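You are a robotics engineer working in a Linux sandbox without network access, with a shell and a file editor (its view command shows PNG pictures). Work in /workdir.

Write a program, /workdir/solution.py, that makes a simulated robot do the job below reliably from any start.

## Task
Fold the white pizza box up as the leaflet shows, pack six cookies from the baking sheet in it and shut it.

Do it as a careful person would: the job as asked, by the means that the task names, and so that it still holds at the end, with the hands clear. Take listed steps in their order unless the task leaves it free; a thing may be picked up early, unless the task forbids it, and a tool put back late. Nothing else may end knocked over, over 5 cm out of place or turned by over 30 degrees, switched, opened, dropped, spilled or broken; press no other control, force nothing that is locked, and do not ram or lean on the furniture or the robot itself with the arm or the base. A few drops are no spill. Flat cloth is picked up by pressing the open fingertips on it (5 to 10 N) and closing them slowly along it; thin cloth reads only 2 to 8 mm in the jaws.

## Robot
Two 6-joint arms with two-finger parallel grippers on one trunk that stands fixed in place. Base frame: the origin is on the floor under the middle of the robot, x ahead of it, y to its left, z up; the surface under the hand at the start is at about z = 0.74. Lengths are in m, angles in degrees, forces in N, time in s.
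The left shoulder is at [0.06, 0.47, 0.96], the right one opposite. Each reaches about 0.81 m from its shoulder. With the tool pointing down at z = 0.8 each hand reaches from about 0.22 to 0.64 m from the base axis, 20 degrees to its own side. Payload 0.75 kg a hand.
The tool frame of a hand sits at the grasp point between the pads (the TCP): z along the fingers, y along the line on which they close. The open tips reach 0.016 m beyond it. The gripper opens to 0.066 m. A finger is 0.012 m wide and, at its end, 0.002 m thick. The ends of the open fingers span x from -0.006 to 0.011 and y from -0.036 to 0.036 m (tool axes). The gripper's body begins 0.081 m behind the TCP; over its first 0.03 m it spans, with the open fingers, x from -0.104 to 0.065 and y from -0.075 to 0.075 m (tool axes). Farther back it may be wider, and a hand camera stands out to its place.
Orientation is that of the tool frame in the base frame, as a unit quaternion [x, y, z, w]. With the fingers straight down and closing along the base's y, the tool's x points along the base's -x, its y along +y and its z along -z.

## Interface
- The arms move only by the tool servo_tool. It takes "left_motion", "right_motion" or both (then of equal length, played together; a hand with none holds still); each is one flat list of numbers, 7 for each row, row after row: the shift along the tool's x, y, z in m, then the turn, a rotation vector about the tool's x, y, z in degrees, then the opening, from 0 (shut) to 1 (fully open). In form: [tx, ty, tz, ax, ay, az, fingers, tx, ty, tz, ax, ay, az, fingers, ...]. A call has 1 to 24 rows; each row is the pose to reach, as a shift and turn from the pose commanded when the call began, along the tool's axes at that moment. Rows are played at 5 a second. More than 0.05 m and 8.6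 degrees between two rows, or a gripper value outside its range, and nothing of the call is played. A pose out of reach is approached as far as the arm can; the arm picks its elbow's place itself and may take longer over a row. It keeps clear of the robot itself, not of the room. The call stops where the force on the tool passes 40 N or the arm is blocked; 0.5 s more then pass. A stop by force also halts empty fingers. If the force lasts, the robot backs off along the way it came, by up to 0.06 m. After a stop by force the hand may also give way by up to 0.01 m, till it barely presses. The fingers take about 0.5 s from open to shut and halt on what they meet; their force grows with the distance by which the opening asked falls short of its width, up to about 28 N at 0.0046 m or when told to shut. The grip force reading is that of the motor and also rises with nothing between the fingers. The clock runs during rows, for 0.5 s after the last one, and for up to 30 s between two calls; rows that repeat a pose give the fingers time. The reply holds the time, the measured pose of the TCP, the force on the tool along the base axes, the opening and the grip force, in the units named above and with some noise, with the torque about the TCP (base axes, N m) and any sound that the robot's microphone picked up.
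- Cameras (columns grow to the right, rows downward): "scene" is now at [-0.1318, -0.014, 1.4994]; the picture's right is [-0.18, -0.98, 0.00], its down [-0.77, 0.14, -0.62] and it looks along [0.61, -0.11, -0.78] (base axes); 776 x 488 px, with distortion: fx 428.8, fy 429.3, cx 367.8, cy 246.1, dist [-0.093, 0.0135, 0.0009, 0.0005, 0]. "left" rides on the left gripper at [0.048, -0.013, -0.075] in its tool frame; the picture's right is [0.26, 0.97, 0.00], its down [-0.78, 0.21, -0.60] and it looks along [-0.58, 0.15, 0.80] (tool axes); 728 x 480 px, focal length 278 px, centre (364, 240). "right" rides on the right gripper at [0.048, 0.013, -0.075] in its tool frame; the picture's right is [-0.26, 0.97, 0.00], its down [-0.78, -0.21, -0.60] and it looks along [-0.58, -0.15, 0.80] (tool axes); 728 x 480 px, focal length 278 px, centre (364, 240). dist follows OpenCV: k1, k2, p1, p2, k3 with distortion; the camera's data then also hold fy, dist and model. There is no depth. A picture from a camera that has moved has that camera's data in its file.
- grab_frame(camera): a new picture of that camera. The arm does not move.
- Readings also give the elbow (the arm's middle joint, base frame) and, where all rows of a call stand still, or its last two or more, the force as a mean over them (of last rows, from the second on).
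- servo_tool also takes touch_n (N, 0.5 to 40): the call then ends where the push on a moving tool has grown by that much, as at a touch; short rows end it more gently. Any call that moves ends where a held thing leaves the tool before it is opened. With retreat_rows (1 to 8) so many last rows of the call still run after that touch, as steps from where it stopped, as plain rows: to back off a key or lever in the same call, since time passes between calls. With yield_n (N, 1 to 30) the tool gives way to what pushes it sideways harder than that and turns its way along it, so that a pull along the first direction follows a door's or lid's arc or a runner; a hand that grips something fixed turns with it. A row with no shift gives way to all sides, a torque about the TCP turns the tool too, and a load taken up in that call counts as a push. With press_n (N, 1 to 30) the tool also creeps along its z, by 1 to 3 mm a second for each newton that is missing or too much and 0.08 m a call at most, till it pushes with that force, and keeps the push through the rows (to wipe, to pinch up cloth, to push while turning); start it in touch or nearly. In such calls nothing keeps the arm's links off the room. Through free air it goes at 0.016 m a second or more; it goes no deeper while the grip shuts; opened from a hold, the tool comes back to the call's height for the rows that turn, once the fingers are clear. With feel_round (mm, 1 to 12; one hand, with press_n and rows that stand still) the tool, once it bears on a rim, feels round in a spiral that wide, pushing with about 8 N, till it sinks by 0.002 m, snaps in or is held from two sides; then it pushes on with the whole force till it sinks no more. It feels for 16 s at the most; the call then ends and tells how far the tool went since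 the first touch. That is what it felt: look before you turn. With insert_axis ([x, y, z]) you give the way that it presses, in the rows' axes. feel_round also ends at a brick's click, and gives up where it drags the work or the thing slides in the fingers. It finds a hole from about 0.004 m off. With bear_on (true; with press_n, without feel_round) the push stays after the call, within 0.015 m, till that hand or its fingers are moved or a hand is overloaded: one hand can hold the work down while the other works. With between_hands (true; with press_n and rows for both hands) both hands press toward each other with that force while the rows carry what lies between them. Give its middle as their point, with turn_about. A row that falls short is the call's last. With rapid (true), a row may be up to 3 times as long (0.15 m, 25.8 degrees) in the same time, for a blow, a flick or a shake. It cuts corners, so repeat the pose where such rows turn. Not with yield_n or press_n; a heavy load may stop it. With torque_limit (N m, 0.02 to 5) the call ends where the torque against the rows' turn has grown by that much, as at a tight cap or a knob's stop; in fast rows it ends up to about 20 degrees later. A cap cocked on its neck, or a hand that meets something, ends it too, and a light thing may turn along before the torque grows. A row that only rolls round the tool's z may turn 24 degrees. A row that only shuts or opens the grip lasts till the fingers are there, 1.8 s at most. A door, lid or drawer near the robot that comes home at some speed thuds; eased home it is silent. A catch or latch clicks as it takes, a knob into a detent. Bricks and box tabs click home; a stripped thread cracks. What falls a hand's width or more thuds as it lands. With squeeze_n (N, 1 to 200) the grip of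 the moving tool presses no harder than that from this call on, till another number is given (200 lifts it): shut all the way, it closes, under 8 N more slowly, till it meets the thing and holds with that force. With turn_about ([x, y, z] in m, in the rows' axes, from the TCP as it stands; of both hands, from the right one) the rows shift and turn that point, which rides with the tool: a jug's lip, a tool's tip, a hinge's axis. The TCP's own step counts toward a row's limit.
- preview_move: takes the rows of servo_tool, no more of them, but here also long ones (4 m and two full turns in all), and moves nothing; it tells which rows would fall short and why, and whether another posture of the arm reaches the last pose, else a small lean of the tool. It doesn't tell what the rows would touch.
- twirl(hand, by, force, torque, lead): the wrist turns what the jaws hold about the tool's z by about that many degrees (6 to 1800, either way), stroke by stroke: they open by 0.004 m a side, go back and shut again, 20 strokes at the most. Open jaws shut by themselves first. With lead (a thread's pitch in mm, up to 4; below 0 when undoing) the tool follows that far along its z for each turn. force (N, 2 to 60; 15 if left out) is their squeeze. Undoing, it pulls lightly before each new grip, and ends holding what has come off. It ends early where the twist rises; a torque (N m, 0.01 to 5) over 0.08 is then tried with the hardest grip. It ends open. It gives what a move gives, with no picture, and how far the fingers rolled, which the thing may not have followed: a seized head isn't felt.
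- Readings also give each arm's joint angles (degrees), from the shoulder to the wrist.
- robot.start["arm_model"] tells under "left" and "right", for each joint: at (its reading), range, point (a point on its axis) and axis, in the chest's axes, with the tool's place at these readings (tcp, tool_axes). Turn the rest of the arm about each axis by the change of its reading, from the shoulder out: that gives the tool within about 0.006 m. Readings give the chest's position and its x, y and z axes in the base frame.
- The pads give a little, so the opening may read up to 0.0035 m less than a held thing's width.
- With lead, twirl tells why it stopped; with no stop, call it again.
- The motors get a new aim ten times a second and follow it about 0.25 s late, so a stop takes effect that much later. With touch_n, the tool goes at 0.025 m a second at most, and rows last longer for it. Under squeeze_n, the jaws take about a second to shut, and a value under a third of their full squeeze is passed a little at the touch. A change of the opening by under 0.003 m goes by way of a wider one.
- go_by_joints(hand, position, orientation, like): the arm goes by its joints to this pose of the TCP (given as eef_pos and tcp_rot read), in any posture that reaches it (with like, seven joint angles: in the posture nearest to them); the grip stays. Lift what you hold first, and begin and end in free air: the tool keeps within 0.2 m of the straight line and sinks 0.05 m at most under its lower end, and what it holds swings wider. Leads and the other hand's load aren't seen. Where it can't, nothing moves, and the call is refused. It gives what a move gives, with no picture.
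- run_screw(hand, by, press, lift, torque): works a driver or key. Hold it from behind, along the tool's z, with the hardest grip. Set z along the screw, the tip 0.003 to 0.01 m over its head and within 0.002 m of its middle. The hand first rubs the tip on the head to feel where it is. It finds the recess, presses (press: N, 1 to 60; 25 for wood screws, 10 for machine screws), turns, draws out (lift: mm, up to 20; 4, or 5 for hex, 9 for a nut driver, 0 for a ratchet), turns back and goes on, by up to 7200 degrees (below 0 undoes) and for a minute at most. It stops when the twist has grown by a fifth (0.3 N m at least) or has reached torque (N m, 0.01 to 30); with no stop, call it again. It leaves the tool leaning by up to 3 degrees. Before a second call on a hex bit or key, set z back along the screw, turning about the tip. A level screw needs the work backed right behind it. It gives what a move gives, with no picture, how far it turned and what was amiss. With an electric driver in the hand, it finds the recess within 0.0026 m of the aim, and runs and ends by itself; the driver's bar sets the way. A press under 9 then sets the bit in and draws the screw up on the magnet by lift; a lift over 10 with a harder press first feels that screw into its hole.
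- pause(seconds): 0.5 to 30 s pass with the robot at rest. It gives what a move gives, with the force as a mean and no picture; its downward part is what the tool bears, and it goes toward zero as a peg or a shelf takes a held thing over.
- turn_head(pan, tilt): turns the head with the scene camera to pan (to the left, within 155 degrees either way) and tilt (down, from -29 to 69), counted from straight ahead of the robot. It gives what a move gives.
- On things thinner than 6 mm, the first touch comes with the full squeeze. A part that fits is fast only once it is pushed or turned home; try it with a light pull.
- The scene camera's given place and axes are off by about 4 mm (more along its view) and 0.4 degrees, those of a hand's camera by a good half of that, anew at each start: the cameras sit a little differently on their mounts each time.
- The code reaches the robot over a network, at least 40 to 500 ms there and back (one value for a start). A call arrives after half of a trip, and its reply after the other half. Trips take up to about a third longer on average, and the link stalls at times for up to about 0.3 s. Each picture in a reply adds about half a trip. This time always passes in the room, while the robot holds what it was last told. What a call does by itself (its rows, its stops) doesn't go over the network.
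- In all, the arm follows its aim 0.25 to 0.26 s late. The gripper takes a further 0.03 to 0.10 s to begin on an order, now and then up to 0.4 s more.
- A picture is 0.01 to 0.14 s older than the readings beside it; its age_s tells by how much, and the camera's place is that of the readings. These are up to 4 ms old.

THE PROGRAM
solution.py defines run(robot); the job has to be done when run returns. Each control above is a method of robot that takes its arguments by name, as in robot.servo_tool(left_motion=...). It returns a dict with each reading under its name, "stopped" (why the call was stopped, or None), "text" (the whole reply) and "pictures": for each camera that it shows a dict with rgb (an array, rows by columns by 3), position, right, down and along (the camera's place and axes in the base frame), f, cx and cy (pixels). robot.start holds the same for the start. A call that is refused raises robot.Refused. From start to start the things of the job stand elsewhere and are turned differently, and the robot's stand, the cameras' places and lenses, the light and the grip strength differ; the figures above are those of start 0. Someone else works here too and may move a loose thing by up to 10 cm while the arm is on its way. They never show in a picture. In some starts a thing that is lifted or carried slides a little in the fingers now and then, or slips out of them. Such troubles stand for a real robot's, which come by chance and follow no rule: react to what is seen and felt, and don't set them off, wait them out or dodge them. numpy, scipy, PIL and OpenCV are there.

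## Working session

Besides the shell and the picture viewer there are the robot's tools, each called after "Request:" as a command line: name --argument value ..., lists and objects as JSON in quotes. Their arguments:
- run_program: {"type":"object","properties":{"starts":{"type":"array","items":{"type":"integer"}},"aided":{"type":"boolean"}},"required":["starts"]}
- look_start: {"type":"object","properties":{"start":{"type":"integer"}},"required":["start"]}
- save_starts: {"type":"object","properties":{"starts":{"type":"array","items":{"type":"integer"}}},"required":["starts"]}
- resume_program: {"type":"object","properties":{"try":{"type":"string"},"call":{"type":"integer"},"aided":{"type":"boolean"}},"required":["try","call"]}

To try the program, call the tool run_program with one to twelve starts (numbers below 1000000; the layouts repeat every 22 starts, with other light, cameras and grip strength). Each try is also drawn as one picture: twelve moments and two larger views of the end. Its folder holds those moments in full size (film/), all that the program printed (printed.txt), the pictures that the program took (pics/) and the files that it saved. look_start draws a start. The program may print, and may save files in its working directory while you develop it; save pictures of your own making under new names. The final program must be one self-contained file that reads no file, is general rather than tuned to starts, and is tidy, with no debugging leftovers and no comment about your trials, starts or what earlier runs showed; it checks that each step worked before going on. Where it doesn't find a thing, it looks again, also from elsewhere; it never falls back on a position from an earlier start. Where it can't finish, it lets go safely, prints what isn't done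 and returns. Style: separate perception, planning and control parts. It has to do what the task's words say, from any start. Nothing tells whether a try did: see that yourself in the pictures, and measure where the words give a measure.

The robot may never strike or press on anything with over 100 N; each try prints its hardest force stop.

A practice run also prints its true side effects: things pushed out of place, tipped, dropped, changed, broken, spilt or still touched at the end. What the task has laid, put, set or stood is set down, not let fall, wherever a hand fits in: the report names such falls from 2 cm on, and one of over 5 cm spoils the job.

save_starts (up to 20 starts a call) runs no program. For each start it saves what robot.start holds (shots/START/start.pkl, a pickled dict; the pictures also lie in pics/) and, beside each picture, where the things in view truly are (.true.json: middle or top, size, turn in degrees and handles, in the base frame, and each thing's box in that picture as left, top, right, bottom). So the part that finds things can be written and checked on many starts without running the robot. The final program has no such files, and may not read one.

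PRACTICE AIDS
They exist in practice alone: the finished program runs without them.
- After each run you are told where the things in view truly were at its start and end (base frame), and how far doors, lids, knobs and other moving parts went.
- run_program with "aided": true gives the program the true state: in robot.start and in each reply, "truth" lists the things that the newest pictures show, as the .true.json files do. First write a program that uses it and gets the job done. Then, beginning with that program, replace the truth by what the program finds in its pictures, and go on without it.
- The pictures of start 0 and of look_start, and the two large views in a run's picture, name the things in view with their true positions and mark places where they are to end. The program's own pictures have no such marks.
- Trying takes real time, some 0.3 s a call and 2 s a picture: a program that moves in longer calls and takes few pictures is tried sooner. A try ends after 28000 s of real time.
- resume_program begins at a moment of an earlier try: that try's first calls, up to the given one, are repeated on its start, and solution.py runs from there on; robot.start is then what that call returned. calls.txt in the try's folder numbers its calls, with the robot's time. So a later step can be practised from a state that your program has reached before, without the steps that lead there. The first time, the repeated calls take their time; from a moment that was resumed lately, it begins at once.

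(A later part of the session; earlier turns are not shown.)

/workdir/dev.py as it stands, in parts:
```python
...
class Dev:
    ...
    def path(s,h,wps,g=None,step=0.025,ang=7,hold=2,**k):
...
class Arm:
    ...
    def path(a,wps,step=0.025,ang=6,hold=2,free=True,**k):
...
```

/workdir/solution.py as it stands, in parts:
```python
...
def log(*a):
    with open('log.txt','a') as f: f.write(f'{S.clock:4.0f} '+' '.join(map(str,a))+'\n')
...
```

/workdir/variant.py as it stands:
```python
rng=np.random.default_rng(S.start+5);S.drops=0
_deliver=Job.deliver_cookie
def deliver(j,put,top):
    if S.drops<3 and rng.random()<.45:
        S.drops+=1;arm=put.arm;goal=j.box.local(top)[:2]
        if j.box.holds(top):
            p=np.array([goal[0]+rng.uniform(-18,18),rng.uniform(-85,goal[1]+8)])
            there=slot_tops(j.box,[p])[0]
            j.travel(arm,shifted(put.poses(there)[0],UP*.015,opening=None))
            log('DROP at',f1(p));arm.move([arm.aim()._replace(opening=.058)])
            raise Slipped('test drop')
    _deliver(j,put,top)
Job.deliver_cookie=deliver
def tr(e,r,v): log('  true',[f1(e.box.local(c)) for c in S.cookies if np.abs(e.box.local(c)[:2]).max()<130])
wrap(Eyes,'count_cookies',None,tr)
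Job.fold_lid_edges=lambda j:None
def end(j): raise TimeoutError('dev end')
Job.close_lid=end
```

Request:
run_program --starts '[1,3,5,8,12,15,19,21]' --aided true

```text
start 1: the program ran to its end; ended at 966 s after 665 calls; force stops 0; side effects: cookie was dropped, not set down; cookie was let fall 5 cm into its place; picture: runs/078_start1/film.png
truly, at the start (base frame, m): white pizza box middle [0.322, -0.074, 0.741], turned 158.0 degrees; cookie middle [0.317, 0.225, 0.753], turned 114.0 degrees; white pizza box inside top [0.322, -0.076, 0.743], turned 158.0 degrees; cookie middle [0.481, 0.237, 0.753], turned -86.0 degrees; cookie middle [0.393, 0.311, 0.753], turned 64.0 degrees; cookie middle [0.475, 0.317, 0.753], turned -36.0 degrees; cookie middle [0.399, 0.231, 0.753], turned 14.0 degrees; cookie middle [0.311, 0.305, 0.753], turned 164.0 degrees; white pizza box front wall middle [0.369, 0.043, 0.741], turned to -0.0 degrees (shut 90.0, open 0.0); white pizza box wall top middle [0.379, 0.068, 0.741], turned to -0.0 degrees (shut 90.0, open 0.0); white pizza box left side middle [0.434, -0.119, 0.741], turned to 0.0 degrees (shut 90.0, open 0.0); white pizza box inner wall middle [0.389, 0.093, 0.741], turned to 0.0 degrees (shut 90.0, open 0.0); white pizza box left front ear middle [0.481, -0.001, 0.741], turned to -0.0 degrees (shut 90.0, open 0.0); white pizza box right side middle [0.21, -0.029, 0.741], turned to 0.0 degrees (shut 90.0, open 0.0); white pizza box right front ear middle [0.258, 0.089, 0.741], turned to -0.0 degrees (shut 90.0, open 0.0); stand pillar middle [0.466, 0.402, 0.789], turned -90.0 degrees
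truly, at the end (base frame, m): white pizza box middle [0.365, -0.05, 0.741], turned 177.0 degrees; cookie middle [0.415, -0.084, 0.752], turned 143.0 degrees; white pizza box inside top [0.365, -0.052, 0.743], turned 177.0 degrees; cookie middle [0.315, -0.079, 0.752], turned 27.0 degrees; cookie middle [0.371, -0.113, 0.752], turned -126.0 degrees; cookie middle [0.359, 0.025, 0.768], turned 146.0 degrees; cookie middle [0.358, -0.03, 0.752], turned 26.0 degrees; cookie middle [0.421, -0.015, 0.752], turned -47.0 degrees; white pizza box lid flap middle [0.348, -0.412, 0.742], turned to 0.0 degrees (shut 90.0, open 0.0); stand pillar middle [0.466, 0.402, 0.789], turned -90.0 degrees; pink ice cream ball middle [0.476, 0.49, 0.771], turned -20.0 degrees; white pizza box right lid wing middle [0.242, -0.294, 0.742], turned to 0.3 degrees (shut 90.0, open 0.0); purple t-shirt middle [0.289, -0.657, 0.771]; white pizza box lid middle [0.353, -0.296, 0.741], turned to -0.0 degrees (shut 90.0, open 0.0); stand pillar middle [0.518, 0.402, 0.789], turned -90.0 degrees; baking sheet middle [0.396, 0.271, 0.742], turned 94.0 degrees
truly, parts that move: white pizza box front wall turns from 90 (shut) to 0 (open) degrees: -0 at the start, -0.1 to 90.6 on the way, 89.4 at the end; white pizza box wall top turns from 90 (shut) to 0 (open) degrees: -0 at the start, -0 to 94.7 on the way, 93.1 at the end; white pizza box left side turns from 90 (shut) to 0 (open) degrees: 0 at the start, 0 to 138.5 on the way, 89.6 at the end; white pizza box inner wall turns from 90 (shut) to 0 (open) degrees: 0 at the start, 0 to 111 on the way, 86.1 at the end; white pizza box left front ear turns from 90 (shut) to 0 (open) degrees: -0 at the start, -5.9 to 138.4 on the way, 90 at the end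; white pizza box right side turns from 90 (shut) to 0 (open) degrees: 0 at the start, 0 to 137.3 on the way, 89.5 at the end; white pizza box right front ear turns from 90 (shut) to 0 (open) degrees: -0 at the start, -4.1 to 141.2 on the way, 89.6 at the end; white pizza box lid flap turns from 90 (shut) to 0 (open) degrees: 0 at the start, 0 to 0 on the way, 0 at the end
packing six cookies: test drop
packing six cookies: stopped in row 11 (left hand): the held thing left the tool; the commanded pose is now the measured one
packing six cookies: test drop
packing six cookies: test drop
packing six cookies: the cookie is not where it was
packing six cookies: no more cookies can be seen
packing six cookies: no more cookies can be seen
packing six cookies: no more cookies can be seen
packing six cookies: no more cookies can be seen
packing six cookies: no more cookies can be seen
packing six cookies: no more cookies can be seen
packing six cookies: no more cookies can be seen
packing six cookies: no more cookies can be seen
packing six cookies: no more cookies can be seen
packing six cookies: no more cookies can be seen
packing six cookies: no more cookies can be seen
packing six cookies: no more cookies can be seen
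packing six cookies: no more cookies can be seen
packing six cookies: no more cookies can be seen
packing six cookies: no more cookies can be seen
packing six cookies: no more cookies can be seen
Gave up at: packing six cookies. Not done: packing six cookies, shutting the lid.

start 3: the program ran to its end; ended at 1093 s after 700 calls; force stops 0; side effects: none; picture: runs/078_start3/film.png
truly, at the start (base frame, m): white pizza box middle [0.334, -0.065, 0.741], turned 143.0 degrees; cookie middle [0.42, 0.314, 0.753], turned 52.0 degrees; white pizza box inside top [0.333, -0.066, 0.743], turned 143.0 degrees; cookie middle [0.408, 0.235, 0.753], turned 2.0 degrees; cookie middle [0.339, 0.326, 0.753], turned 152.0 degrees; cookie middle [0.327, 0.247, 0.753], turned 102.0 degrees; cookie middle [0.501, 0.302, 0.753], turned -48.0 degrees; cookie middle [0.489, 0.223, 0.753], turned -98.0 degrees; white pizza box right side middle [0.238, 0.008, 0.741], turned to 0.0 degrees (shut 90.0, open 0.0); white pizza box right front ear middle [0.314, 0.11, 0.741], turned to 0.0 degrees (shut 90.0, open 0.0); white pizza box front wall middle [0.41, 0.036, 0.741], turned to -0.0 degrees (shut 90.0, open 0.0); white pizza box wall top middle [0.426, 0.058, 0.741], turned to -0.0 degrees (shut 90.0, open 0.0); white pizza box inner wall middle [0.442, 0.08, 0.741], turned to 0.0 degrees (shut 90.0, open 0.0); white pizza box back wall middle [0.259, -0.165, 0.741], turned to -0.0 degrees (shut 90.0, open 0.0); stand pillar middle [0.466, 0.452, 0.789], turned -90.0 degrees; white pizza box left side middle [0.431, -0.137, 0.741], turned to 0.0 degrees (shut 90.0, open 0.0)
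truly, at the end (base frame, m): white pizza box middle [0.372, -0.08, 0.741], turned 172.0 degrees; cookie middle [0.42, -0.118, 0.752], turned -107.0 degrees; white pizza box inside top [0.372, -0.082, 0.743], turned 172.0 degrees; cookie middle [0.313, -0.102, 0.752], turned 14.0 degrees; cookie middle [0.366, -0.13, 0.752], turned 139.0 degrees; cookie middle [0.372, -0.073, 0.752], turned -88.0 degrees; cookie middle [0.428, -0.048, 0.752], turned 20.0 degrees; cookie middle [0.327, -0.037, 0.752], turned 137.0 degrees; white pizza box lid flap middle [0.323, -0.439, 0.742], turned to 0.1 degrees (shut 90.0, open 0.0); purple t-shirt middle [0.289, -0.607, 0.771]; stand pillar middle [0.466, 0.452, 0.789], turned -90.0 degrees; white pizza box lid middle [0.339, -0.324, 0.741], turned to -0.0 degrees (shut 90.0, open 0.0); white pizza box right lid wing middle [0.228, -0.313, 0.742], turned to 0.4 degrees (shut 90.0, open 0.0); pink ice cream ball middle [0.476, 0.54, 0.771], turned -20.0 degrees; stand pillar middle [0.518, 0.452, 0.789], turned -90.0 degrees; white pizza box left lid wing middle [0.448, -0.343, 0.742], turned to 0.3 degrees (shut 90.0, open 0.0)
truly, parts that move: white pizza box right side turns from 90 (shut) to 0 (open) degrees: 0 at the start, 0 to 138.1 on the way, 90.5 at the end; white pizza box right front ear turns from 90 (shut) to 0 (open) degrees: 0 at the start, -5.3 to 148.1 on the way, 89.6 at the end; white pizza box front wall turns from 90 (shut) to 0 (open) degrees: -0 at the start, -0.7 to 90.6 on the way, 89.4 at the end; white pizza box wall top turns from 90 (shut) to 0 (open) degrees: -0 at the start, -0 to 92.8 on the way, 92.7 at the end; white pizza box inner wall turns from 90 (shut) to 0 (open) degrees: 0 at the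 start, 0 to 111.5 on the way, 86.4 at the end; white pizza box back wall turns from 90 (shut) to 0 (open) degrees: -0 at the start, -0.8 to 3.4 on the way, 0 at the end; white pizza box left side turns from 90 (shut) to 0 (open) degrees: 0 at the start, 0 to 137.4 on the way, 89.5 at the end; white pizza box left lid wing turns from 90 (shut) to 0 (open) degrees: 0 at the start, 0 to 0.3 on the way, 0.3 at the end
folding the right front ear in: stopped in row 24 (right hand): the held thing left the tool; the commanded pose is now the measured one
packing six cookies: test drop
packing six cookies: test drop
packing six cookies: test drop
Gave up at: dev end. Not done: shutting the lid.

start 5: the program ran to its end; ended at 896 s after 625 calls; force stops 0; side effects: cookie was dropped, not set down; cookie was let fall 7 cm into its place; picture: runs/078_start5/film.png
truly, at the start (base frame, m): white pizza box middle [0.311, -0.299, 0.741], turned -157.0 degrees; cookie middle [0.36, 0.05, 0.753], turned -3.0 degrees; white pizza box inside top [0.312, -0.301, 0.743], turned -157.0 degrees; cookie middle [0.298, 0.147, 0.753], turned 147.0 degrees; cookie middle [0.378, 0.128, 0.753], turned 47.0 degrees; cookie middle [0.28, 0.069, 0.753], turned 97.0 degrees; cookie middle [0.458, 0.109, 0.753], turned -53.0 degrees; cookie middle [0.439, 0.032, 0.753], turned -103.0 degrees; baking sheet middle [0.369, 0.089, 0.742], turned 77.0 degrees; white pizza box left side middle [0.423, -0.253, 0.741], turned to 0.0 degrees (shut 90.0, open 0.0); white pizza box left front ear middle [0.373, -0.135, 0.741], turned to -0.0 degrees (shut 90.0, open 0.0); white pizza box front wall middle [0.263, -0.183, 0.741], turned to -0.0 degrees (shut 90.0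, open 0.0); white pizza box wall top middle [0.252, -0.158, 0.741], turned to 0.0 degrees (shut 90.0, open 0.0); stand pillar middle [0.466, 0.252, 0.789], turned -90.0 degrees; white pizza box inner wall middle [0.242, -0.133, 0.741], turned to 0.0 degrees (shut 90.0, open 0.0); stand pillar middle [0.518, 0.252, 0.789], turned -90.0 degrees
truly, at the end (base frame, m): white pizza box middle [0.315, -0.113, 0.741], turned -165.0 degrees; cookie middle [0.374, -0.127, 0.752], turned -98.0 degrees; white pizza box inside top [0.316, -0.115, 0.743], turned -165.0 degrees; cookie middle [0.276, -0.152, 0.752], turned 23.0 degrees; cookie middle [0.332, -0.167, 0.752], turned 78.0 degrees; cookie middle [0.316, -0.109, 0.752], turned -77.0 degrees; cookie middle [0.359, -0.065, 0.752], turned 78.0 degrees; cookie middle [0.256, -0.094, 0.752], turned 85.0 degrees; white pizza box right lid wing middle [0.272, -0.382, 0.742], turned to 0.4 degrees (shut 90.0, open 0.0); white pizza box lid flap middle [0.408, -0.463, 0.741], turned to 0.0 degrees (shut 90.0, open 0.0); white pizza box lid middle [0.378, -0.351, 0.742], turned to -0.1 degrees (shut 90.0, open 0.0); pink ice cream ball middle [0.476, 0.34, 0.771], turned -20.0 degrees; white pizza box right back ear middle [0.273, -0.227, 0.766], turned to 86.0 degrees (shut 90.0, open 0.0); stand pillar middle [0.466, 0.252, 0.789], turned -90.0 degrees; white pizza box back wall middle [0.347, -0.235, 0.742], turned to 0.0 degrees (shut 90.0, open 0.0); white pizza box left lid wing middle [0.486, -0.326, 0.742], turned to 0.3 degrees (shut 90.0, open 0.0)
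truly, parts that move: white pizza box left side turns from 90 (shut) to 0 (open) degrees: 0 at the start, 0 to 138.5 on the way, 89.9 at the end; white pizza box left front ear turns from 90 (shut) to 0 (open) degrees: -0 at the start, -6 to 143.6 on the way, 89.6 at the end; white pizza box front wall turns from 90 (shut) to 0 (open) degrees: -0 at the start, -0.9 to 90.6 on the way, 89.4 at the end; white pizza box wall top turns from 90 (shut) to 0 (open) degrees: 0 at the start, -0.5 to 97.4 on the way, 94.8 at the end; white pizza box inner wall turns from 90 (shut) to 0 (open) degrees: 0 at the start, 0 to 110.8 on the way, 84.3 at the end; white pizza box left back ear turns from 90 (shut) to 0 (open) degrees: 0 at the start, -6.2 to 162.6 on the way, 84.8 at the end; white pizza box right back ear turns from 90 (shut) to 0 (open) degrees: 0 at the start, -4.8 to 163.3 on the way, 86 at the end; white pizza box back wall turns from 90 (shut) to 0 (open) degrees: -0 at the start, -1.2 to 0.7 on the way, 0 at the end
packing six cookies: stopped in row 11 (left hand): the held thing left the tool; the commanded pose is now the measured one
packing six cookies: test drop
packing six cookies: test drop
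packing six cookies: test drop
Gave up at: dev end. Not done: shutting the lid.

start 8: the program ran to its end; ended at 1037 s after 603 calls; force stops 0; side effects: cookie was dropped, not set down; cookie was dropped, not set down; cookie was let fall 7 cm into its place; cookie was let fall 8 cm into its place; picture: runs/078_start8/film.png
truly, at the start (base frame, m): white pizza box middle [0.379, -0.275, 0.741], turned 168.0 degrees; cookie middle [0.478, 0.087, 0.753], turned -64.0 degrees; white pizza box inside top [0.379, -0.276, 0.743], turned 168.0 degrees; cookie middle [0.323, -0.01, 0.753], turned 146.0 degrees; cookie middle [0.487, 0.008, 0.753], turned -14.0 degrees; cookie middle [0.405, -0.001, 0.753], turned -114.0 degrees; cookie middle [0.396, 0.079, 0.753], turned -164.0 degrees; cookie middle [0.315, 0.07, 0.753], turned 96.0 degrees; white pizza box right front ear middle [0.287, -0.125, 0.741], turned to -0.0 degrees (shut 90.0, open 0.0); white pizza box front wall middle [0.405, -0.151, 0.741], turned to -0.0 degrees (shut 90.0, open 0.0); white pizza box wall top middle [0.41, -0.125, 0.741], turned to -0.0 degrees (shut 90.0, open 0.0); white pizza box inner wall middle [0.416, -0.098, 0.741], turned to 0.0 degrees (shut 90.0, open 0.0); white pizza box right side middle [0.261, -0.25, 0.741], turned to 0.0 degrees (shut 90.0, open 0.0); baking sheet middle [0.401, 0.039, 0.742], turned -84.0 degrees; white pizza box left front ear middle [0.523, -0.174, 0.741], turned to -0.0 degrees (shut 90.0, open 0.0); white pizza box left side middle [0.498, -0.299, 0.741], turned to 0.0 degrees (shut 90.0, open 0.0)
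truly, at the end (base frame, m): white pizza box middle [0.358, -0.194, 0.741], turned 180.0 degrees; cookie middle [0.411, -0.224, 0.752], turned 121.0 degrees; white pizza box inside top [0.358, -0.196, 0.743], turned 180.0 degrees; cookie middle [0.311, -0.224, 0.752], turned -144.0 degrees; cookie middle [0.357, -0.251, 0.752], turned -46.0 degrees; cookie middle [0.359, -0.185, 0.752], turned -10.0 degrees; cookie middle [0.413, -0.158, 0.752], turned 81.0 degrees; cookie middle [0.307, -0.154, 0.752], turned -110.0 degrees; white pizza box right lid wing middle [0.246, -0.443, 0.742], turned to 0.3 degrees (shut 90.0, open 0.0); white pizza box lid middle [0.356, -0.44, 0.741], turned to -0.0 degrees (shut 90.0, open 0.0); white pizza box lid flap middle [0.356, -0.556, 0.742], turned to 0.0 degrees (shut 90.0, open 0.0); white pizza box right back ear middle [0.288, -0.293, 0.766], turned to 86.7 degrees (shut 90.0, open 0.0); white pizza box back wall middle [0.357, -0.32, 0.741], turned to 0.0 degrees (shut 90.0, open 0.0); white pizza box left lid wing middle [0.467, -0.444, 0.742], turned to 0.3 degrees (shut 90.0, open 0.0); white pizza box left back ear middle [0.427, -0.295, 0.766], turned to 84.9 degrees (shut 90.0, open 0.0); white pizza box right side middle [0.261, -0.193, 0.766], turned to 89.5 degrees (shut 90.0, open 0.0)
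truly, parts that move: white pizza box right front ear turns from 90 (shut) to 0 (open) degrees: -0 at the start, -5.2 to 142.8 on the way, 89.6 at the end; white pizza box front wall turns from 90 (shut) to 0 (open) degrees: -0 at the start, -0.1 to 90.6 on the way, 89.4 at the end; white pizza box wall top turns from 90 (shut) to 0 (open) degrees: -0 at the start, -0 to 90.7 on the way, 90.7 at the end; white pizza box inner wall turns from 90 (shut) to 0 (open) degrees: 0 at the start, 0 to 114.2 on the way, 88.5 at the end; white pizza box right side turns from 90 (shut) to 0 (open) degrees: 0 at the start, 0 to 138 on the way, 89.5 at the end; white pizza box left front ear turns from 90 (shut) to 0 (open) degrees: -0 at the start, -5.5 to 149.3 on the way, 89.6 at the end; white pizza box left side turns from 90 (shut) to 0 (open) degrees: 0 at the start, 0 to 138.2 on the way, 89.2 at the end; white pizza box lid turns from 90 (shut) to 0 (open) degrees: 0 at the start, -0.1 to 0.2 on the way, -0 at the end
packing six cookies: test drop
packing six cookies: test drop
packing six cookies: test drop
Gave up at: dev end. Not done: shutting the lid.

start 12: the program ran to its end; ended at 1042 s after 581 calls; force stops 0; side effects: cookie was dropped, not set down; cookie was let fall 7 cm into its place; picture: runs/078_start12/film.png
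truly, at the start (base frame, m): white pizza box middle [0.399, -0.096, 0.741], turned -178.0 degrees; cookie middle [0.349, 0.362, 0.753], turned 68.0 degrees; white pizza box inside top [0.399, -0.097, 0.743], turned -178.0 degrees; cookie middle [0.375, 0.284, 0.753], turned 168.0 degrees; cookie middle [0.425, 0.387, 0.753], turned 18.0 degrees; cookie middle [0.401, 0.207, 0.753], turned -92.0 degrees; cookie middle [0.451, 0.31, 0.753], turned 118.0 degrees; cookie middle [0.477, 0.232, 0.753], turned -142.0 degrees; white pizza box right front ear middle [0.274, 0.028, 0.741], turned to -0.0 degrees (shut 90.0, open 0.0); white pizza box front wall middle [0.395, 0.03, 0.741], turned to -0.0 degrees (shut 90.0, open 0.0); white pizza box wall top middle [0.394, 0.057, 0.741], turned to -0.0 degrees (shut 90.0, open 0.0); white pizza box right side middle [0.278, -0.099, 0.741], turned to 0.0 degrees (shut 90.0, open 0.0); white pizza box inner wall middle [0.393, 0.084, 0.741], turned to 0.0 degrees (shut 90.0, open 0.0); white pizza box left front ear middle [0.515, 0.035, 0.741], turned to -0.0 degrees (shut 90.0, open 0.0); white pizza box right back ear middle [0.282, -0.225, 0.741], turned to 0.0 degrees (shut 90.0, open 0.0); white pizza box left side middle [0.519, -0.092, 0.741], turned to 0.0 degrees (shut 90.0, open 0.0)
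truly, at the end (base frame, m): white pizza box middle [0.37, -0.071, 0.741], turned 177.0 degrees; cookie middle [0.417, -0.105, 0.752], turned -112.0 degrees; white pizza box inside top [0.37, -0.072, 0.743], turned 177.0 degrees; cookie middle [0.32, -0.098, 0.752], turned -107.0 degrees; cookie middle [0.365, -0.129, 0.752], turned 175.0 degrees; cookie middle [0.372, -0.067, 0.752], turned 122.0 degrees; cookie middle [0.43, -0.042, 0.752], turned 54.0 degrees; cookie middle [0.321, -0.029, 0.752], turned -11.0 degrees; white pizza box lid flap middle [0.349, -0.432, 0.742], turned to 0.0 degrees (shut 90.0, open 0.0); white pizza box right lid wing middle [0.245, -0.313, 0.742], turned to 0.5 degrees (shut 90.0, open 0.0); white pizza box lid middle [0.356, -0.317, 0.741], turned to -0.0 degrees (shut 90.0, open 0.0); purple t-shirt middle [0.389, -0.657, 0.771]; baking sheet middle [0.413, 0.297, 0.742], turned -162.0 degrees; white pizza box left lid wing middle [0.466, -0.326, 0.742], turned to 0.3 degrees (shut 90.0, open 0.0); stand pillar middle [0.566, 0.402, 0.789], turned -90.0 degrees; pink ice cream ball middle [0.576, 0.49, 0.771], turned -20.0 degrees
truly, parts that move: white pizza box right front ear turns from 90 (shut) to 0 (open) degrees: -0 at the start, -6.4 to 147.4 on the way, 89.6 at the end; white pizza box front wall turns from 90 (shut) to 0 (open) degrees: -0 at the start, -0.1 to 90.6 on the way, 89.4 at the end; white pizza box wall top turns from 90 (shut) to 0 (open) degrees: -0 at the start, -0 to 96.6 on the way, 94.8 at the end; white pizza box right side turns from 90 (shut) to 0 (open) degrees: 0 at the start, 0 to 138.7 on the way, 89.8 at the end; white pizza box inner wall turns from 90 (shut) to 0 (open) degrees: 0 at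 the start, 0 to 110.2 on the way, 84.3 at the end; white pizza box left front ear turns from 90 (shut) to 0 (open) degrees: -0 at the start, -4.9 to 150 on the way, 89.6 at the end; white pizza box right back ear turns from 90 (shut) to 0 (open) degrees: 0 at the start, -6.6 to 161.8 on the way, 87.9 at the end; white pizza box left side turns from 90 (shut) to 0 (open) degrees: 0 at the start, 0 to 137.8 on the way, 91.4 at the end
packing six cookies: test drop
packing six cookies: test drop
packing six cookies: test drop
Gave up at: dev end. Not done: shutting the lid.

start 15: the program ran to its end; ended at 1156 s after 767 calls; force stops 1, the hardest at 40 N; side effects: none; picture: runs/078_start15/film.png
truly, at the start (base frame, m): white pizza box middle [0.351, -0.24, 0.741], turned -158.0 degrees; cookie middle [0.334, 0.04, 0.753], turned -169.0 degrees; white pizza box inside top [0.351, -0.242, 0.743], turned -158.0 degrees; cookie middle [0.38, 0.216, 0.753], turned 81.0 degrees; cookie middle [0.302, 0.2, 0.753], turned 31.0 degrees; cookie middle [0.412, 0.055, 0.753], turned -119.0 degrees; cookie middle [0.396, 0.136, 0.753], turned -19.0 degrees; cookie middle [0.318, 0.12, 0.753], turned -69.0 degrees; white pizza box left side middle [0.463, -0.195, 0.741], turned to 0.0 degrees (shut 90.0, open 0.0); white pizza box left front ear middle [0.415, -0.077, 0.741], turned to -0.0 degrees (shut 90.0, open 0.0); white pizza box front wall middle [0.303, -0.123, 0.741], turned to -0.0 degrees (shut 90.0, open 0.0); white pizza box left back ear middle [0.509, -0.311, 0.741], turned to 0.0 degrees (shut 90.0, open 0.0); white pizza box back wall middle [0.398, -0.357, 0.741], turned to -0.0 degrees (shut 90.0, open 0.0); baking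 sheet middle [0.357, 0.128, 0.742], turned 11.0 degrees; white pizza box wall top middle [0.293, -0.098, 0.741], turned to -0.0 degrees (shut 90.0, open 0.0); white pizza box inner wall middle [0.283, -0.073, 0.741], turned to 0.0 degrees (shut 90.0, open 0.0)
truly, at the end (base frame, m): white pizza box middle [0.358, -0.156, 0.741], turned 178.0 degrees; cookie middle [0.417, -0.186, 0.752], turned 136.0 degrees; white pizza box inside top [0.357, -0.158, 0.743], turned 178.0 degrees; cookie middle [0.318, -0.179, 0.752], turned -157.0 degrees; cookie middle [0.356, -0.218, 0.752], turned -49.0 degrees; cookie middle [0.361, -0.148, 0.752], turned -71.0 degrees; cookie middle [0.413, -0.125, 0.752], turned -16.0 degrees; cookie middle [0.304, -0.114, 0.752], turned 9.0 degrees; white pizza box right lid wing middle [0.236, -0.401, 0.742], turned to 0.2 degrees (shut 90.0, open 0.0); white pizza box lid middle [0.347, -0.402, 0.742], turned to 0.0 degrees (shut 90.0, open 0.0); white pizza box lid flap middle [0.342, -0.518, 0.742], turned to -0.0 degrees (shut 90.0, open 0.0); white pizza box right back ear middle [0.284, -0.253, 0.766], turned to 86.1 degrees (shut 90.0, open 0.0); white pizza box left lid wing middle [0.458, -0.41, 0.742], turned to 0.2 degrees (shut 90.0, open 0.0); white pizza box back wall middle [0.352, -0.282, 0.741], turned to 0.0 degrees (shut 90.0, open 0.0); white pizza box left back ear middle [0.423, -0.26, 0.765], turned to 84.9 degrees (shut 90.0, open 0.0); pink ice cream ball middle [0.526, 0.34, 0.771], turned -20.0 degrees
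truly, parts that move: white pizza box left side turns from 90 (shut) to 0 (open) degrees: 0 at the start, 0 to 141.5 on the way, 90.8 at the end; white pizza box left front ear turns from 90 (shut) to 0 (open) degrees: -0 at the start, -11.7 to 149.6 on the way, 89.6 at the end; white pizza box front wall turns from 90 (shut) to 0 (open) degrees: -0 at the start, -0.1 to 90.6 on the way, 89.4 at the end; white pizza box left back ear turns from 90 (shut) to 0 (open) degrees: 0 at the start, -12 to 162.5 on the way, 84.9 at the end; white pizza box back wall turns from 90 (shut) to 0 (open) degrees: -0 at the start, -1.6 to 4 on the way, 0 at the end; white pizza box wall top turns from 90 (shut) to 0 (open) degrees: -0 at the start, -0.2 to 97.1 on the way, 92.4 at the end; white pizza box inner wall turns from 90 (shut) to 0 (open) degrees: 0 at the start, 0 to 110.5 on the way, 86.8 at the end; white pizza box right side turns from 90 (shut) to 0 (open) degrees: 0 at the start, 0 to 137.3 on the way, 89.4 at the end
packing six cookies: test drop
packing six cookies: test drop
packing six cookies: test drop
Gave up at: dev end. Not done: shutting the lid.

start 19: the program ran to its end; ended at 1142 s after 632 calls; force stops 2, the hardest at 40 N; side effects: cookie was dropped, not set down; cookie was dropped, not set down; cookie was dropped, not set down; cookie was let fall 6 cm into its place; cookie was let fall 7 cm into its place; cookie was let fall 8 cm into its place; picture: runs/078_start19/film.png
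truly, at the start (base frame, m): white pizza box middle [0.448, -0.24, 0.741], turned -175.0 degrees; cookie middle [0.585, 0.194, 0.753], turned -17.0 degrees; white pizza box inside top [0.448, -0.242, 0.743], turned -175.0 degrees; cookie middle [0.51, 0.162, 0.753], turned 83.0 degrees; cookie middle [0.434, 0.13, 0.753], turned -177.0 degrees; cookie middle [0.541, 0.088, 0.753], turned 33.0 degrees; cookie middle [0.466, 0.056, 0.753], turned 133.0 degrees; cookie middle [0.616, 0.12, 0.753], turned -67.0 degrees; white pizza box front wall middle [0.437, -0.115, 0.741], turned to -0.0 degrees (shut 90.0, open 0.0); white pizza box right front ear middle [0.316, -0.124, 0.741], turned to -0.0 degrees (shut 90.0, open 0.0); white pizza box wall top middle [0.434, -0.088, 0.741], turned to -0.0 degrees (shut 90.0, open 0.0); white pizza box inner wall middle [0.432, -0.061, 0.741], turned to 0.0 degrees (shut 90.0, open 0.0); white pizza box right side middle [0.328, -0.251, 0.741], turned to 0.0 degrees (shut 90.0, open 0.0); white pizza box left front ear middle [0.556, -0.103, 0.741], turned to -0.0 degrees (shut 90.0, open 0.0); baking sheet middle [0.525, 0.125, 0.742], turned 113.0 degrees; white pizza box left side middle [0.568, -0.229, 0.741], turned to 0.0 degrees (shut 90.0, open 0.0)
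truly, at the end (base frame, m): white pizza box middle [0.372, -0.122, 0.741], turned 179.0 degrees; cookie middle [0.425, -0.154, 0.752], turned 121.0 degrees; white pizza box inside top [0.372, -0.123, 0.743], turned 179.0 degrees; cookie middle [0.318, -0.149, 0.752], turned 48.0 degrees; cookie middle [0.373, -0.177, 0.752], turned -26.0 degrees; cookie middle [0.362, -0.082, 0.752], turned -154.0 degrees; cookie middle [0.372, -0.121, 0.761], turned 56.0 degrees; cookie middle [0.421, -0.085, 0.752], turned -46.0 degrees; white pizza box lid flap middle [0.363, -0.484, 0.742], turned to 0.0 degrees (shut 90.0, open 0.0); white pizza box right lid wing middle [0.255, -0.368, 0.742], turned to 0.0 degrees (shut 90.0, open 0.0); white pizza box lid middle [0.366, -0.368, 0.742], turned to -0.0 degrees (shut 90.0, open 0.0); white pizza box left lid wing middle [0.477, -0.374, 0.742], turned to 0.3 degrees (shut 90.0, open 0.0); white pizza box right back ear middle [0.3, -0.22, 0.766], turned to 85.6 degrees (shut 90.0, open 0.0); white pizza box back wall middle [0.369, -0.248, 0.741], turned to 0.0 degrees (shut 90.0, open 0.0); white pizza box left back ear middle [0.439, -0.224, 0.765], turned to 84.8 degrees (shut 90.0, open 0.0); purple t-shirt middle [0.439, -0.757, 0.771]
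truly, parts that move: white pizza box front wall turns from 90 (shut) to 0 (open) degrees: -0 at the start, -0.2 to 90.6 on the way, 89.4 at the end; white pizza box right front ear turns from 90 (shut) to 0 (open) degrees: -0 at the start, -4.6 to 145.8 on the way, 89.6 at the end; white pizza box wall top turns from 90 (shut) to 0 (open) degrees: -0 at the start, -0.6 to 96.8 on the way, 94.4 at the end; white pizza box inner wall turns from 90 (shut) to 0 (open) degrees: 0 at the start, 0 to 109.6 on the way, 84.8 at the end; white pizza box right side turns from 90 (shut) to 0 (open) degrees: 0 at the start, 0 to 137.7 on the way, 89.8 at the end; white pizza box left front ear turns from 90 (shut) to 0 (open) degrees: -0 at the start, -4.5 to 149.1 on the way, 90.1 at the end; white pizza box left side turns from 90 (shut) to 0 (open) degrees: 0 at the start, 0 to 137.6 on the way, 90.7 at the end; white pizza box back wall turns from 90 (shut) to 0 (open) degrees: -0 at the start, -1.6 to 1 on the way, 0 at the end
packing six cookies: test drop
packing six cookies: test drop
packing six cookies: test drop
packing six cookies: no more cookies can be seen
packing six cookies: no more cookies can be seen
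packing six cookies: no more cookies can be seen
packing six cookies: no more cookies can be seen
packing six cookies: no more cookies can be seen
packing six cookies: no more cookies can be seen
packing six cookies: no more cookies can be seen
packing six cookies: no more cookies can be seen
packing six cookies: no more cookies can be seen
packing six cookies: no more cookies can be seen
packing six cookies: no more cookies can be seen
packing six cookies: no more cookies can be seen
packing six cookies: no more cookies can be seen
packing six cookies: no more cookies can be seen
packing six cookies: no more cookies can be seen
packing six cookies: no more cookies can be seen
Gave up at: packing six cookies. Not done: packing six cookies, shutting the lid.

start 21: the program ran to its end; ended at 814 s after 590 calls; force stops 0; side effects: cookie was dropped, not set down; cookie was dropped, not set down; cookie was let fall 7 cm into its place; cookie was let fall 7 cm into its place; picture: runs/078_start21/film.png
truly, at the start (base frame, m): white pizza box middle [0.382, -0.201, 0.741], turned 147.0 degrees; cookie middle [0.334, 0.082, 0.753], turned -91.0 degrees; white pizza box inside top [0.381, -0.203, 0.743], turned 147.0 degrees; cookie middle [0.383, 0.185, 0.753], turned 119.0 degrees; cookie middle [0.356, 0.263, 0.753], turned 19.0 degrees; cookie middle [0.28, 0.236, 0.753], turned 69.0 degrees; cookie middle [0.307, 0.159, 0.753], turned 169.0 degrees; cookie middle [0.41, 0.108, 0.753], turned -141.0 degrees; baking sheet middle [0.345, 0.172, 0.742], turned -161.0 degrees; stand pillar middle [0.516, 0.302, 0.789], turned -90.0 degrees; stand pillar middle [0.568, 0.302, 0.789], turned -90.0 degrees; white pizza box right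 side middle [0.28, -0.136, 0.741], turned to 0.0 degrees (shut 90.0, open 0.0); white pizza box right front ear middle [0.349, -0.029, 0.741], turned to -0.0 degrees (shut 90.0, open 0.0); white pizza box front wall middle [0.45, -0.095, 0.741], turned to -0.0 degrees (shut 90.0, open 0.0); white pizza box wall top middle [0.464, -0.072, 0.741], turned to -0.0 degrees (shut 90.0, open 0.0); pink ice cream ball middle [0.526, 0.39, 0.771], turned -20.0 degrees
truly, at the end (base frame, m): white pizza box middle [0.338, -0.082, 0.741], turned -175.0 degrees; cookie middle [0.394, -0.108, 0.752], turned -95.0 degrees; white pizza box inside top [0.338, -0.084, 0.743], turned -175.0 degrees; cookie middle [0.291, -0.115, 0.752], turned 62.0 degrees; cookie middle [0.342, -0.137, 0.752], turned 130.0 degrees; cookie middle [0.337, -0.073, 0.752], turned 98.0 degrees; cookie middle [0.394, -0.037, 0.752], turned -43.0 degrees; cookie middle [0.391, -0.041, 0.769], turned 19.0 degrees; white pizza box lid flap middle [0.369, -0.443, 0.741], turned to 0.0 degrees (shut 90.0, open 0.0); white pizza box right lid wing middle [0.249, -0.341, 0.742], turned to 0.1 degrees (shut 90.0, open 0.0); white pizza box lid middle [0.359, -0.328, 0.742], turned to -0.0 degrees (shut 90.0, open 0.0); pink ice cream ball middle [0.526, 0.39, 0.771], turned -20.0 degrees; stand pillar middle [0.516, 0.302, 0.789], turned -90.0 degrees; white pizza box left lid wing middle [0.47, -0.321, 0.742], turned to 0.4 degrees (shut 90.0, open 0.0); white pizza box right back ear middle [0.277, -0.187, 0.766], turned to 88.1 degrees (shut 90.0, open 0.0); white pizza box back wall middle [0.349, -0.208, 0.742], turned to 0.0 degrees (shut 90.0, open 0.0)
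truly, parts that move: white pizza box right side turns from 90 (shut) to 0 (open) degrees: 0 at the start, 0 to 136.6 on the way, 89.6 at the end; white pizza box right front ear turns from 90 (shut) to 0 (open) degrees: -0 at the start, -3.1 to 145.4 on the way, 89.6 at the end; white pizza box front wall turns from 90 (shut) to 0 (open) degrees: -0 at the start, -0.1 to 90.5 on the way, 89.4 at the end; white pizza box wall top turns from 90 (shut) to 0 (open) degrees: -0 at the start, -0.5 to 93.4 on the way, 93.3 at the end; white pizza box inner wall turns from 90 (shut) to 0 (open) degrees: 0 at the start, 0 to 110.4 on the way, 85.8 at the end; white pizza box right back ear turns from 90 (shut) to 0 (open) degrees: 0 at the start, -3.2 to 162 on the way, 88.1 at the end; white pizza box left lid wing turns from 90 (shut) to 0 (open) degrees: 0 at the start, 0 to 0.4 on the way, 0.4 at the end; white pizza box lid turns from 90 (shut) to 0 (open) degrees: -0 at the start, -0 to 0.2 on the way, -0 at the end
packing six cookies: test drop
packing six cookies: test drop
packing six cookies: no more cookies can be seen
packing six cookies: no more cookies can be seen
packing six cookies: no more cookies can be seen
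packing six cookies: no more cookies can be seen
packing six cookies: no more cookies can be seen
packing six cookies: no more cookies can be seen
packing six cookies: no more cookies can be seen
packing six cookies: no more cookies can be seen
packing six cookies: no more cookies can be seen
packing six cookies: no more cookies can be seen
packing six cookies: no more cookies can be seen
packing six cookies: no more cookies can be seen
packing six cookies: no more cookies can be seen
packing six cookies: no more cookies can be seen
packing six cookies: no more cookies can be seen
packing six cookies: no more cookies can be seen
packing six cookies: no more cookies can be seen
packing six cookies: no more cookies can be seen
packing six cookies: no more cookies can be seen
Gave up at: packing six cookies. Not done: packing six cookies, shutting the lid.
```

```bash
cd /workdir && cp job.py solution.py; for n in 1 8 19; do echo == $n; sed -n '/## packing six/,$p' $(find runs/078_start$n -name log.txt) | grep -v "look#\|shut\|near 1" | sed -E "s/ +/ /g; s/', '//g" | awk '!s[substr($0,index($0,$2))]++' | cut -c1-150; done
```

```text
== 1
 666 ## packing six cookies
 670 count 6 []
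 670 true []
 670 cookie l (15, -45, 0) (30, 0, 0) c2/0 [-52 32]
 701 count 6 ['[-48 30]']
 701 true ['[-41 24 11]']
 701 cookie l (0, 0, 0) (15, 45, 0) c0/1 [52 32]
 719 DROP at [47 -38]
 720 !! packing six cookies: test drop
 728 count 6 ['[-48 30][54 -35]']
 728 true ['[-41 25 11][60 -42 11]']
 728 cookie l (0, 45, 0) (15, 45, 0) c1/1 [52 32]
 752 STOP stopped in row 3 (left hand): the force on the tool changed by as much as was asked; the commanded pose now lies on the row's line, as far a
 760 count 6 ['[52 30][-48 29]']
 760 true ['[-41 24 11][59 23 11]']
 760 cookie l (20, 0, 0) (35, 20, 0) c0/3 [0 56]
 777 STOP stopped in row 11 (left hand): the held thing left the tool; the commanded pose is now the measured one
 777 !! packing six cookies: stopped in row 11 (left hand): the held thing left the tool; the commanded pose is now the measured one
 785 count 6 ['[52 30][-48 30]']
 785 cookie l (20, 0, 0) (35, 20, 0) c0/3 [-0 56]
 809 STOP stopped in row 4 (left hand): the force on the tool changed by as much as was asked; the commanded pose now lies on the row's line, as far a
 817 count 6 ['[52 30][-5 61][-48 30]']
 817 true ['[-41 24 11][59 23 11][2 55 11]']
 817 cookie l (0, 0, 0) (10, 0, 0) c0/0 [0 -6]
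 833 DROP at [6 -74]
 842 count 5 ['[52 31][-5 61][-48 30]']
 842 true ['[-41 25 11][59 24 11][2 56 11][23 -78 26]']
 859 DROP at [13 -84]
 868 count 5 ['[52 31][-5 61][-48 30][42 -48]']
 868 true ['[-41 24 11][59 24 11][2 55 11][27 -78 26][54 -59 26]']
 873 near 2 [-1 -2 0] err [11 -14 -13]
 878 near 2 [3 16 0] err [14 -12 -12]
 878 !! packing six cookies: the cookie is not where it was
 887 count 5 ['[53 32][-4 62][-47 30][44 -53]']
 887 true ['[-41 24 11][59 25 11][2 56 11][23 -81 27][56 -62 25]']
 887 cookie l (0, 0, 0) (5, 0, 0) c0/0 [-0 -6]
 912 STOP stopped in row 5 (left hand): the force on the tool changed by as much as was asked; the commanded pose now lies on the row's line, as far a
 920 count 5 ['[52 32][12 -18][-6 63][-48 31]']
 920 true ['[-41 25 11][59 25 11][2 56 11][20 -81 27][19 -26 11]']
 920 cookie l (0, 0, 0) (5, 20, 0) c0/0 [-52 -36]
 949 count 5 ['[52 32][-49 -37][12 -18][-6 63][-48 31]']
 949 true ['[-41 25 11][59 25 11][2 56 11][20 -81 27][19 -26 11][-44 -44 11]']
 949 !! packing six cookies: no more cookies can be seen
 949 true ['[-41 25 11][59 25 11][2 57 11][20 -81 27][19 -26 11][-44 -44 11]']
 949 true ['[-41 26 11][59 25 11][2 57 11][20 -81 27][19 -26 11][-44 -44 11]']
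 949 count 5 ['[52 32][12 -18][-49 -37][-6 63][-48 31]']
 949 true ['[-41 26 11][59 25 11][2 57 11][20 -81 27][19 -26 11][-43 -44 11]']
 949 count 5 ['[52 32][-49 -37][12 -20][-6 63][-48 31]']
 949 end cpu 45 calls 665
== 8
 736 ## packing six cookies
 740 count 6 []
 740 true []
 740 cookie r (0, 0, 0) (0, 0, 0) c0/0 [-52 32]
 774 count 6 ['[-49 28]']
 774 true ['[-54 32 11]']
 774 cookie r (0, 0, 0) (0, -20, 0) c0/0 [52 32]
 808 count 6 ['[-49 28][49 29]']
 808 true ['[-54 32 11][46 33 11]']
 808 cookie r (15, 0, 0) (0, -20, 0) c0/0 [-0 56]
 842 count 6 ['[-48 28][5 56][50 29]']
 842 true ['[-54 32 11][46 33 11][0 59 11]']
 842 cookie r (5, 0, 0) (0, -20, 0) c0/0 [-0 -6]
 864 DROP at [-15 -3]
 866 !! packing six cookies: test drop
 873 count 6 ['[5 57][50 29][-14 -5][-48 28]']
 873 true ['[-54 32 11][46 33 11][0 60 11][-18 -2 11]']
 873 cookie r (0, 45, 0) (0, -20, 0) c1/0 [-0 -6]
 878 near 2 [2 -2 0] err [-2 1 2]
 879 near 2 [-1 -1 0] err [-3 0 2]
 905 count 6 ['[-48 28][2 -9][5 57][50 29]']
 905 true ['[-53 32 11][47 33 11][0 60 11][-2 -6 11]']
 905 cookie r (15, 0, 0) (0, -20, 0) c0/0 [-52 -36]
 927 DROP at [-37 -29]
 936 count 6 ['[-49 28][2 -9][5 57][49 29][-46 -34]']
 936 true ['[-54 32 11][46 33 11][0 60 11][-2 -6 11][-41 -30 19]']
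 936 cookie r (0, 0, 0) (0, -20, 0) c0/0 [-52 -36]
 941 near 2 [-1 0 0] err [4 4 -6]
 944 near 3 [-1 -1 0] err [3 3 -6]
 946 near 2 [0 0 0] err [4 4 -6]
 955 DROP at [-41 -80]
 965 count 6 ['[-48 28][2 -9][-23 -68][5 57][50 29]']
 965 true ['[-54 32 11][46 33 11][0 60 11][-1 -6 11][-27 -65 11]']
 965 cookie r (0, 45, 0) (0, -20, 0) c1/0 [-52 -36]
1000 count 6 ['[-49 28][-50 -38][2 -9][5 57][49 30]']
1000 true ['[-54 32 11][46 34 11][0 60 11][-1 -6 11][-55 -34 11]']
1000 cookie r (35, 0, 0) (20, -45, 0) c0/2 [52 -36]
1022 near 0
1036 count 6 ['[-49 28][54 -41][-50 -38][5 57][2 -10][49 29]']
1036 true ['[-54 32 11][46 33 11][-0 59 11][-1 -7 11][-55 -34 11][51 -37 11]']
1036 end cpu 62 calls 603
== 19
 729 ## packing six cookies
 748 count 6 []
 748 true []
 748 cookie r (25, 0, 0) (10, 0, 0) c0/0 [-52 32]
 754 near 2 [1 -3 0] err [-3 -7 1]
 761 near 2 [-1 -2 0] err [-4 -9 1]
 772 DROP at [-55 -13]
 773 !! packing six cookies: test drop
 781 count 6 ['[-55 -15]']
 781 true ['[-59 -16 11]']
 781 cookie r (0, -20, 0) (0, -20, 0) c0/0 [-52 32]
 813 STOP stopped in row 6 (right hand): the force on the tool changed by as much as was asked; the commanded pose now lies on the row's line, as far 
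 820 count 6 ['[-52 30]']
 820 true ['[-57 28 11]']
 820 cookie l (5, 0, 0) (10, 45, 0) c0/1 [52 -36]
 850 STOP stopped in row 4 (left hand): the force on the tool changed by as much as was asked; the commanded pose now lies on the row's line, as far a
 858 count 6 ['[51 -34][-51 29]']
 858 true ['[-56 27 11][46 -35 11]']
 858 cookie r (0, -20, 0) (0, -20, 0) c0/0 [52 32]
 894 count 6 ['[-51 29][55 26]']
 894 true ['[-56 27 11][51 25 11]']
 894 cookie l (20, 0, 0) (10, 45, 0) c0/1 [52 -36]
 927 STOP stopped in row 5 (left hand): the force on the tool changed by as much as was asked; the commanded pose now lies on the row's line, as far a
 936 count 6 ['[-51 29][51 -34][55 26]']
 936 true ['[-56 27 11][51 25 11][47 -34 11]']
 936 cookie r (0, -20, 0) (0, 0, 0) c0/0 [-0 56]
 940 near 2 [1 -4 0] err [-3 -4 2]
 943 near 2 [-1 0 0] err [-4 -4 2]
 945 near 2 [-1 -1 0] err [-4 -5 2]
 955 DROP at [9 37]
 965 count 6 ['[-52 30][54 27][4 35]']
 965 true ['[-57 28 11][51 26 11][0 34 11]']
 970 near 3 [2 -3 0] err [-2 -4 2]
 973 near 3 [-1 -1 0] err [-3 -5 2]
 995 STOP stopped in row 7 (right hand): the force on the tool changed by as much as was asked; the commanded pose now lies on the row's line, as far 
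1001 count 6 ['[-0 53][-52 30][54 27]']
1001 true ['[-57 28 11][50 26 11][-5 52 11]']
1001 cookie l (10, 0, 0) (25, 0, 0) c0/0 [0 -6]
1022 DROP at [16 -82]
1033 count 5 ['[-0 53][-52 30][54 27]']
1033 true ['[-57 28 11][50 26 11][-5 52 11][7 -42 11]']
1033 cookie l (10, 0, 0) (25, 0, 0) c0/0 [-0 -6]
1073 count 5 ['[-0 54][-52 30][54 27][-7 -0]']
1073 true ['[-57 28 11][50 26 11][-5 53 11][8 -42 11][-5 -5 21]']
1073 cookie l (10, 0, 0) (25, 0, 0) c0/8 [-52 -36]
1112 count 5 ['[-0 54][-52 30][-46 -38][54 27][-5 2]']
1112 true ['[-57 28 11][50 26 11][-5 53 11][8 -42 11][-3 -3 20][-51 -41 11]']
1112 !! packing six cookies: no more cookies can be seen
1112 count 5 ['[-1 54][-46 -38][-52 30][54 27][-5 1]']
1112 true ['[-57 28 11][50 26 11][-6 52 11][8 -42 11][-3 -4 20][-51 -41 11]']
1112 count 5 ['[-1 54][-52 30][-46 -38][54 27][-5 1]']
1112 true ['[-57 28 11][50 26 11][-6 52 11][8 -42 11][-3 -3 20][-51 -41 11]']
1112 count 5 ['[-1 54][-52 30][-46 -38][54 27][-5 2]']
1112 true ['[-57 28 11][50 26 11][-6 53 11][8 -42 11][-3 -3 20][-51 -41 11]']
1112 count 5 ['[-1 54][-46 -38][-52 30][54 27][-5 2]']
1112 count 5 ['[-1 54][-52 30][-46 -37][54 28][-5 2]']
1112 end cpu 55 calls 632
```

```bash
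cd /workdir && cmp job.py solution.py && python3 - <<'EOF'
import glob,cv2,numpy as np,os
ims=[]
for n in (1,19,21):
    d=os.path.dirname(glob.glob(f'/workdir/runs/078_start{n}/**/log.txt',recursive=True)[0])
    s=sorted(glob.glob(d+'/p*s.jpg'))[-1];h=sorted(glob.glob(d+'/p*[lr].jpg'))[-1];print(s,h)
    a=cv2.resize(cv2.imread(s)[140:340,210:510],(720,480),interpolation=cv2.INTER_CUBIC);b=cv2.resize(cv2.imread(h),(720,480))
    ims.append(np.vstack([a,b]))
cv2.imwrite('/workdir/v/a.png',cv2.resize(np.hstack(ims),None,fx=.8,fy=.8))
EOF
sed -n 312,327p src/b_perception.py
```

```text
/workdir/runs/078_start1/p0665s.jpg /workdir/runs/078_start1/p0627l.jpg
/workdir/runs/078_start19/p0632s.jpg /workdir/runs/078_start19/p0593l.jpg
/workdir/runs/078_start21/p0590s.jpg /workdir/runs/078_start21/p0545l.jpg
def card_colour(view, box):
    points = np.array([box.point(name, x, y + middle) for name, middle in (("bottom", 0), ("lid", 246))
                       for x in range(-60, 61, 20) for y in range(-60, 61, 20)])
    colours = sample(view.rgb, view.project(points)[0][:, None])[:, 0][view.shows(points)]
    return np.percentile(colours, 70, axis=0) if len(colours) > 10 else None


def purple(colours):
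    """Whether colours, given as shares of the card's, are those of icing."""
    red, green, blue = np.moveaxis(colours, -1, 0)
    return (blue > 1.45 * green) & (red > 1.1 * green) & (blue > 0.25)


def pale(colours):
    return (colours.min(-1) > 0.7) & (colours.min(-1) > 0.77 * colours.max(-1))
```

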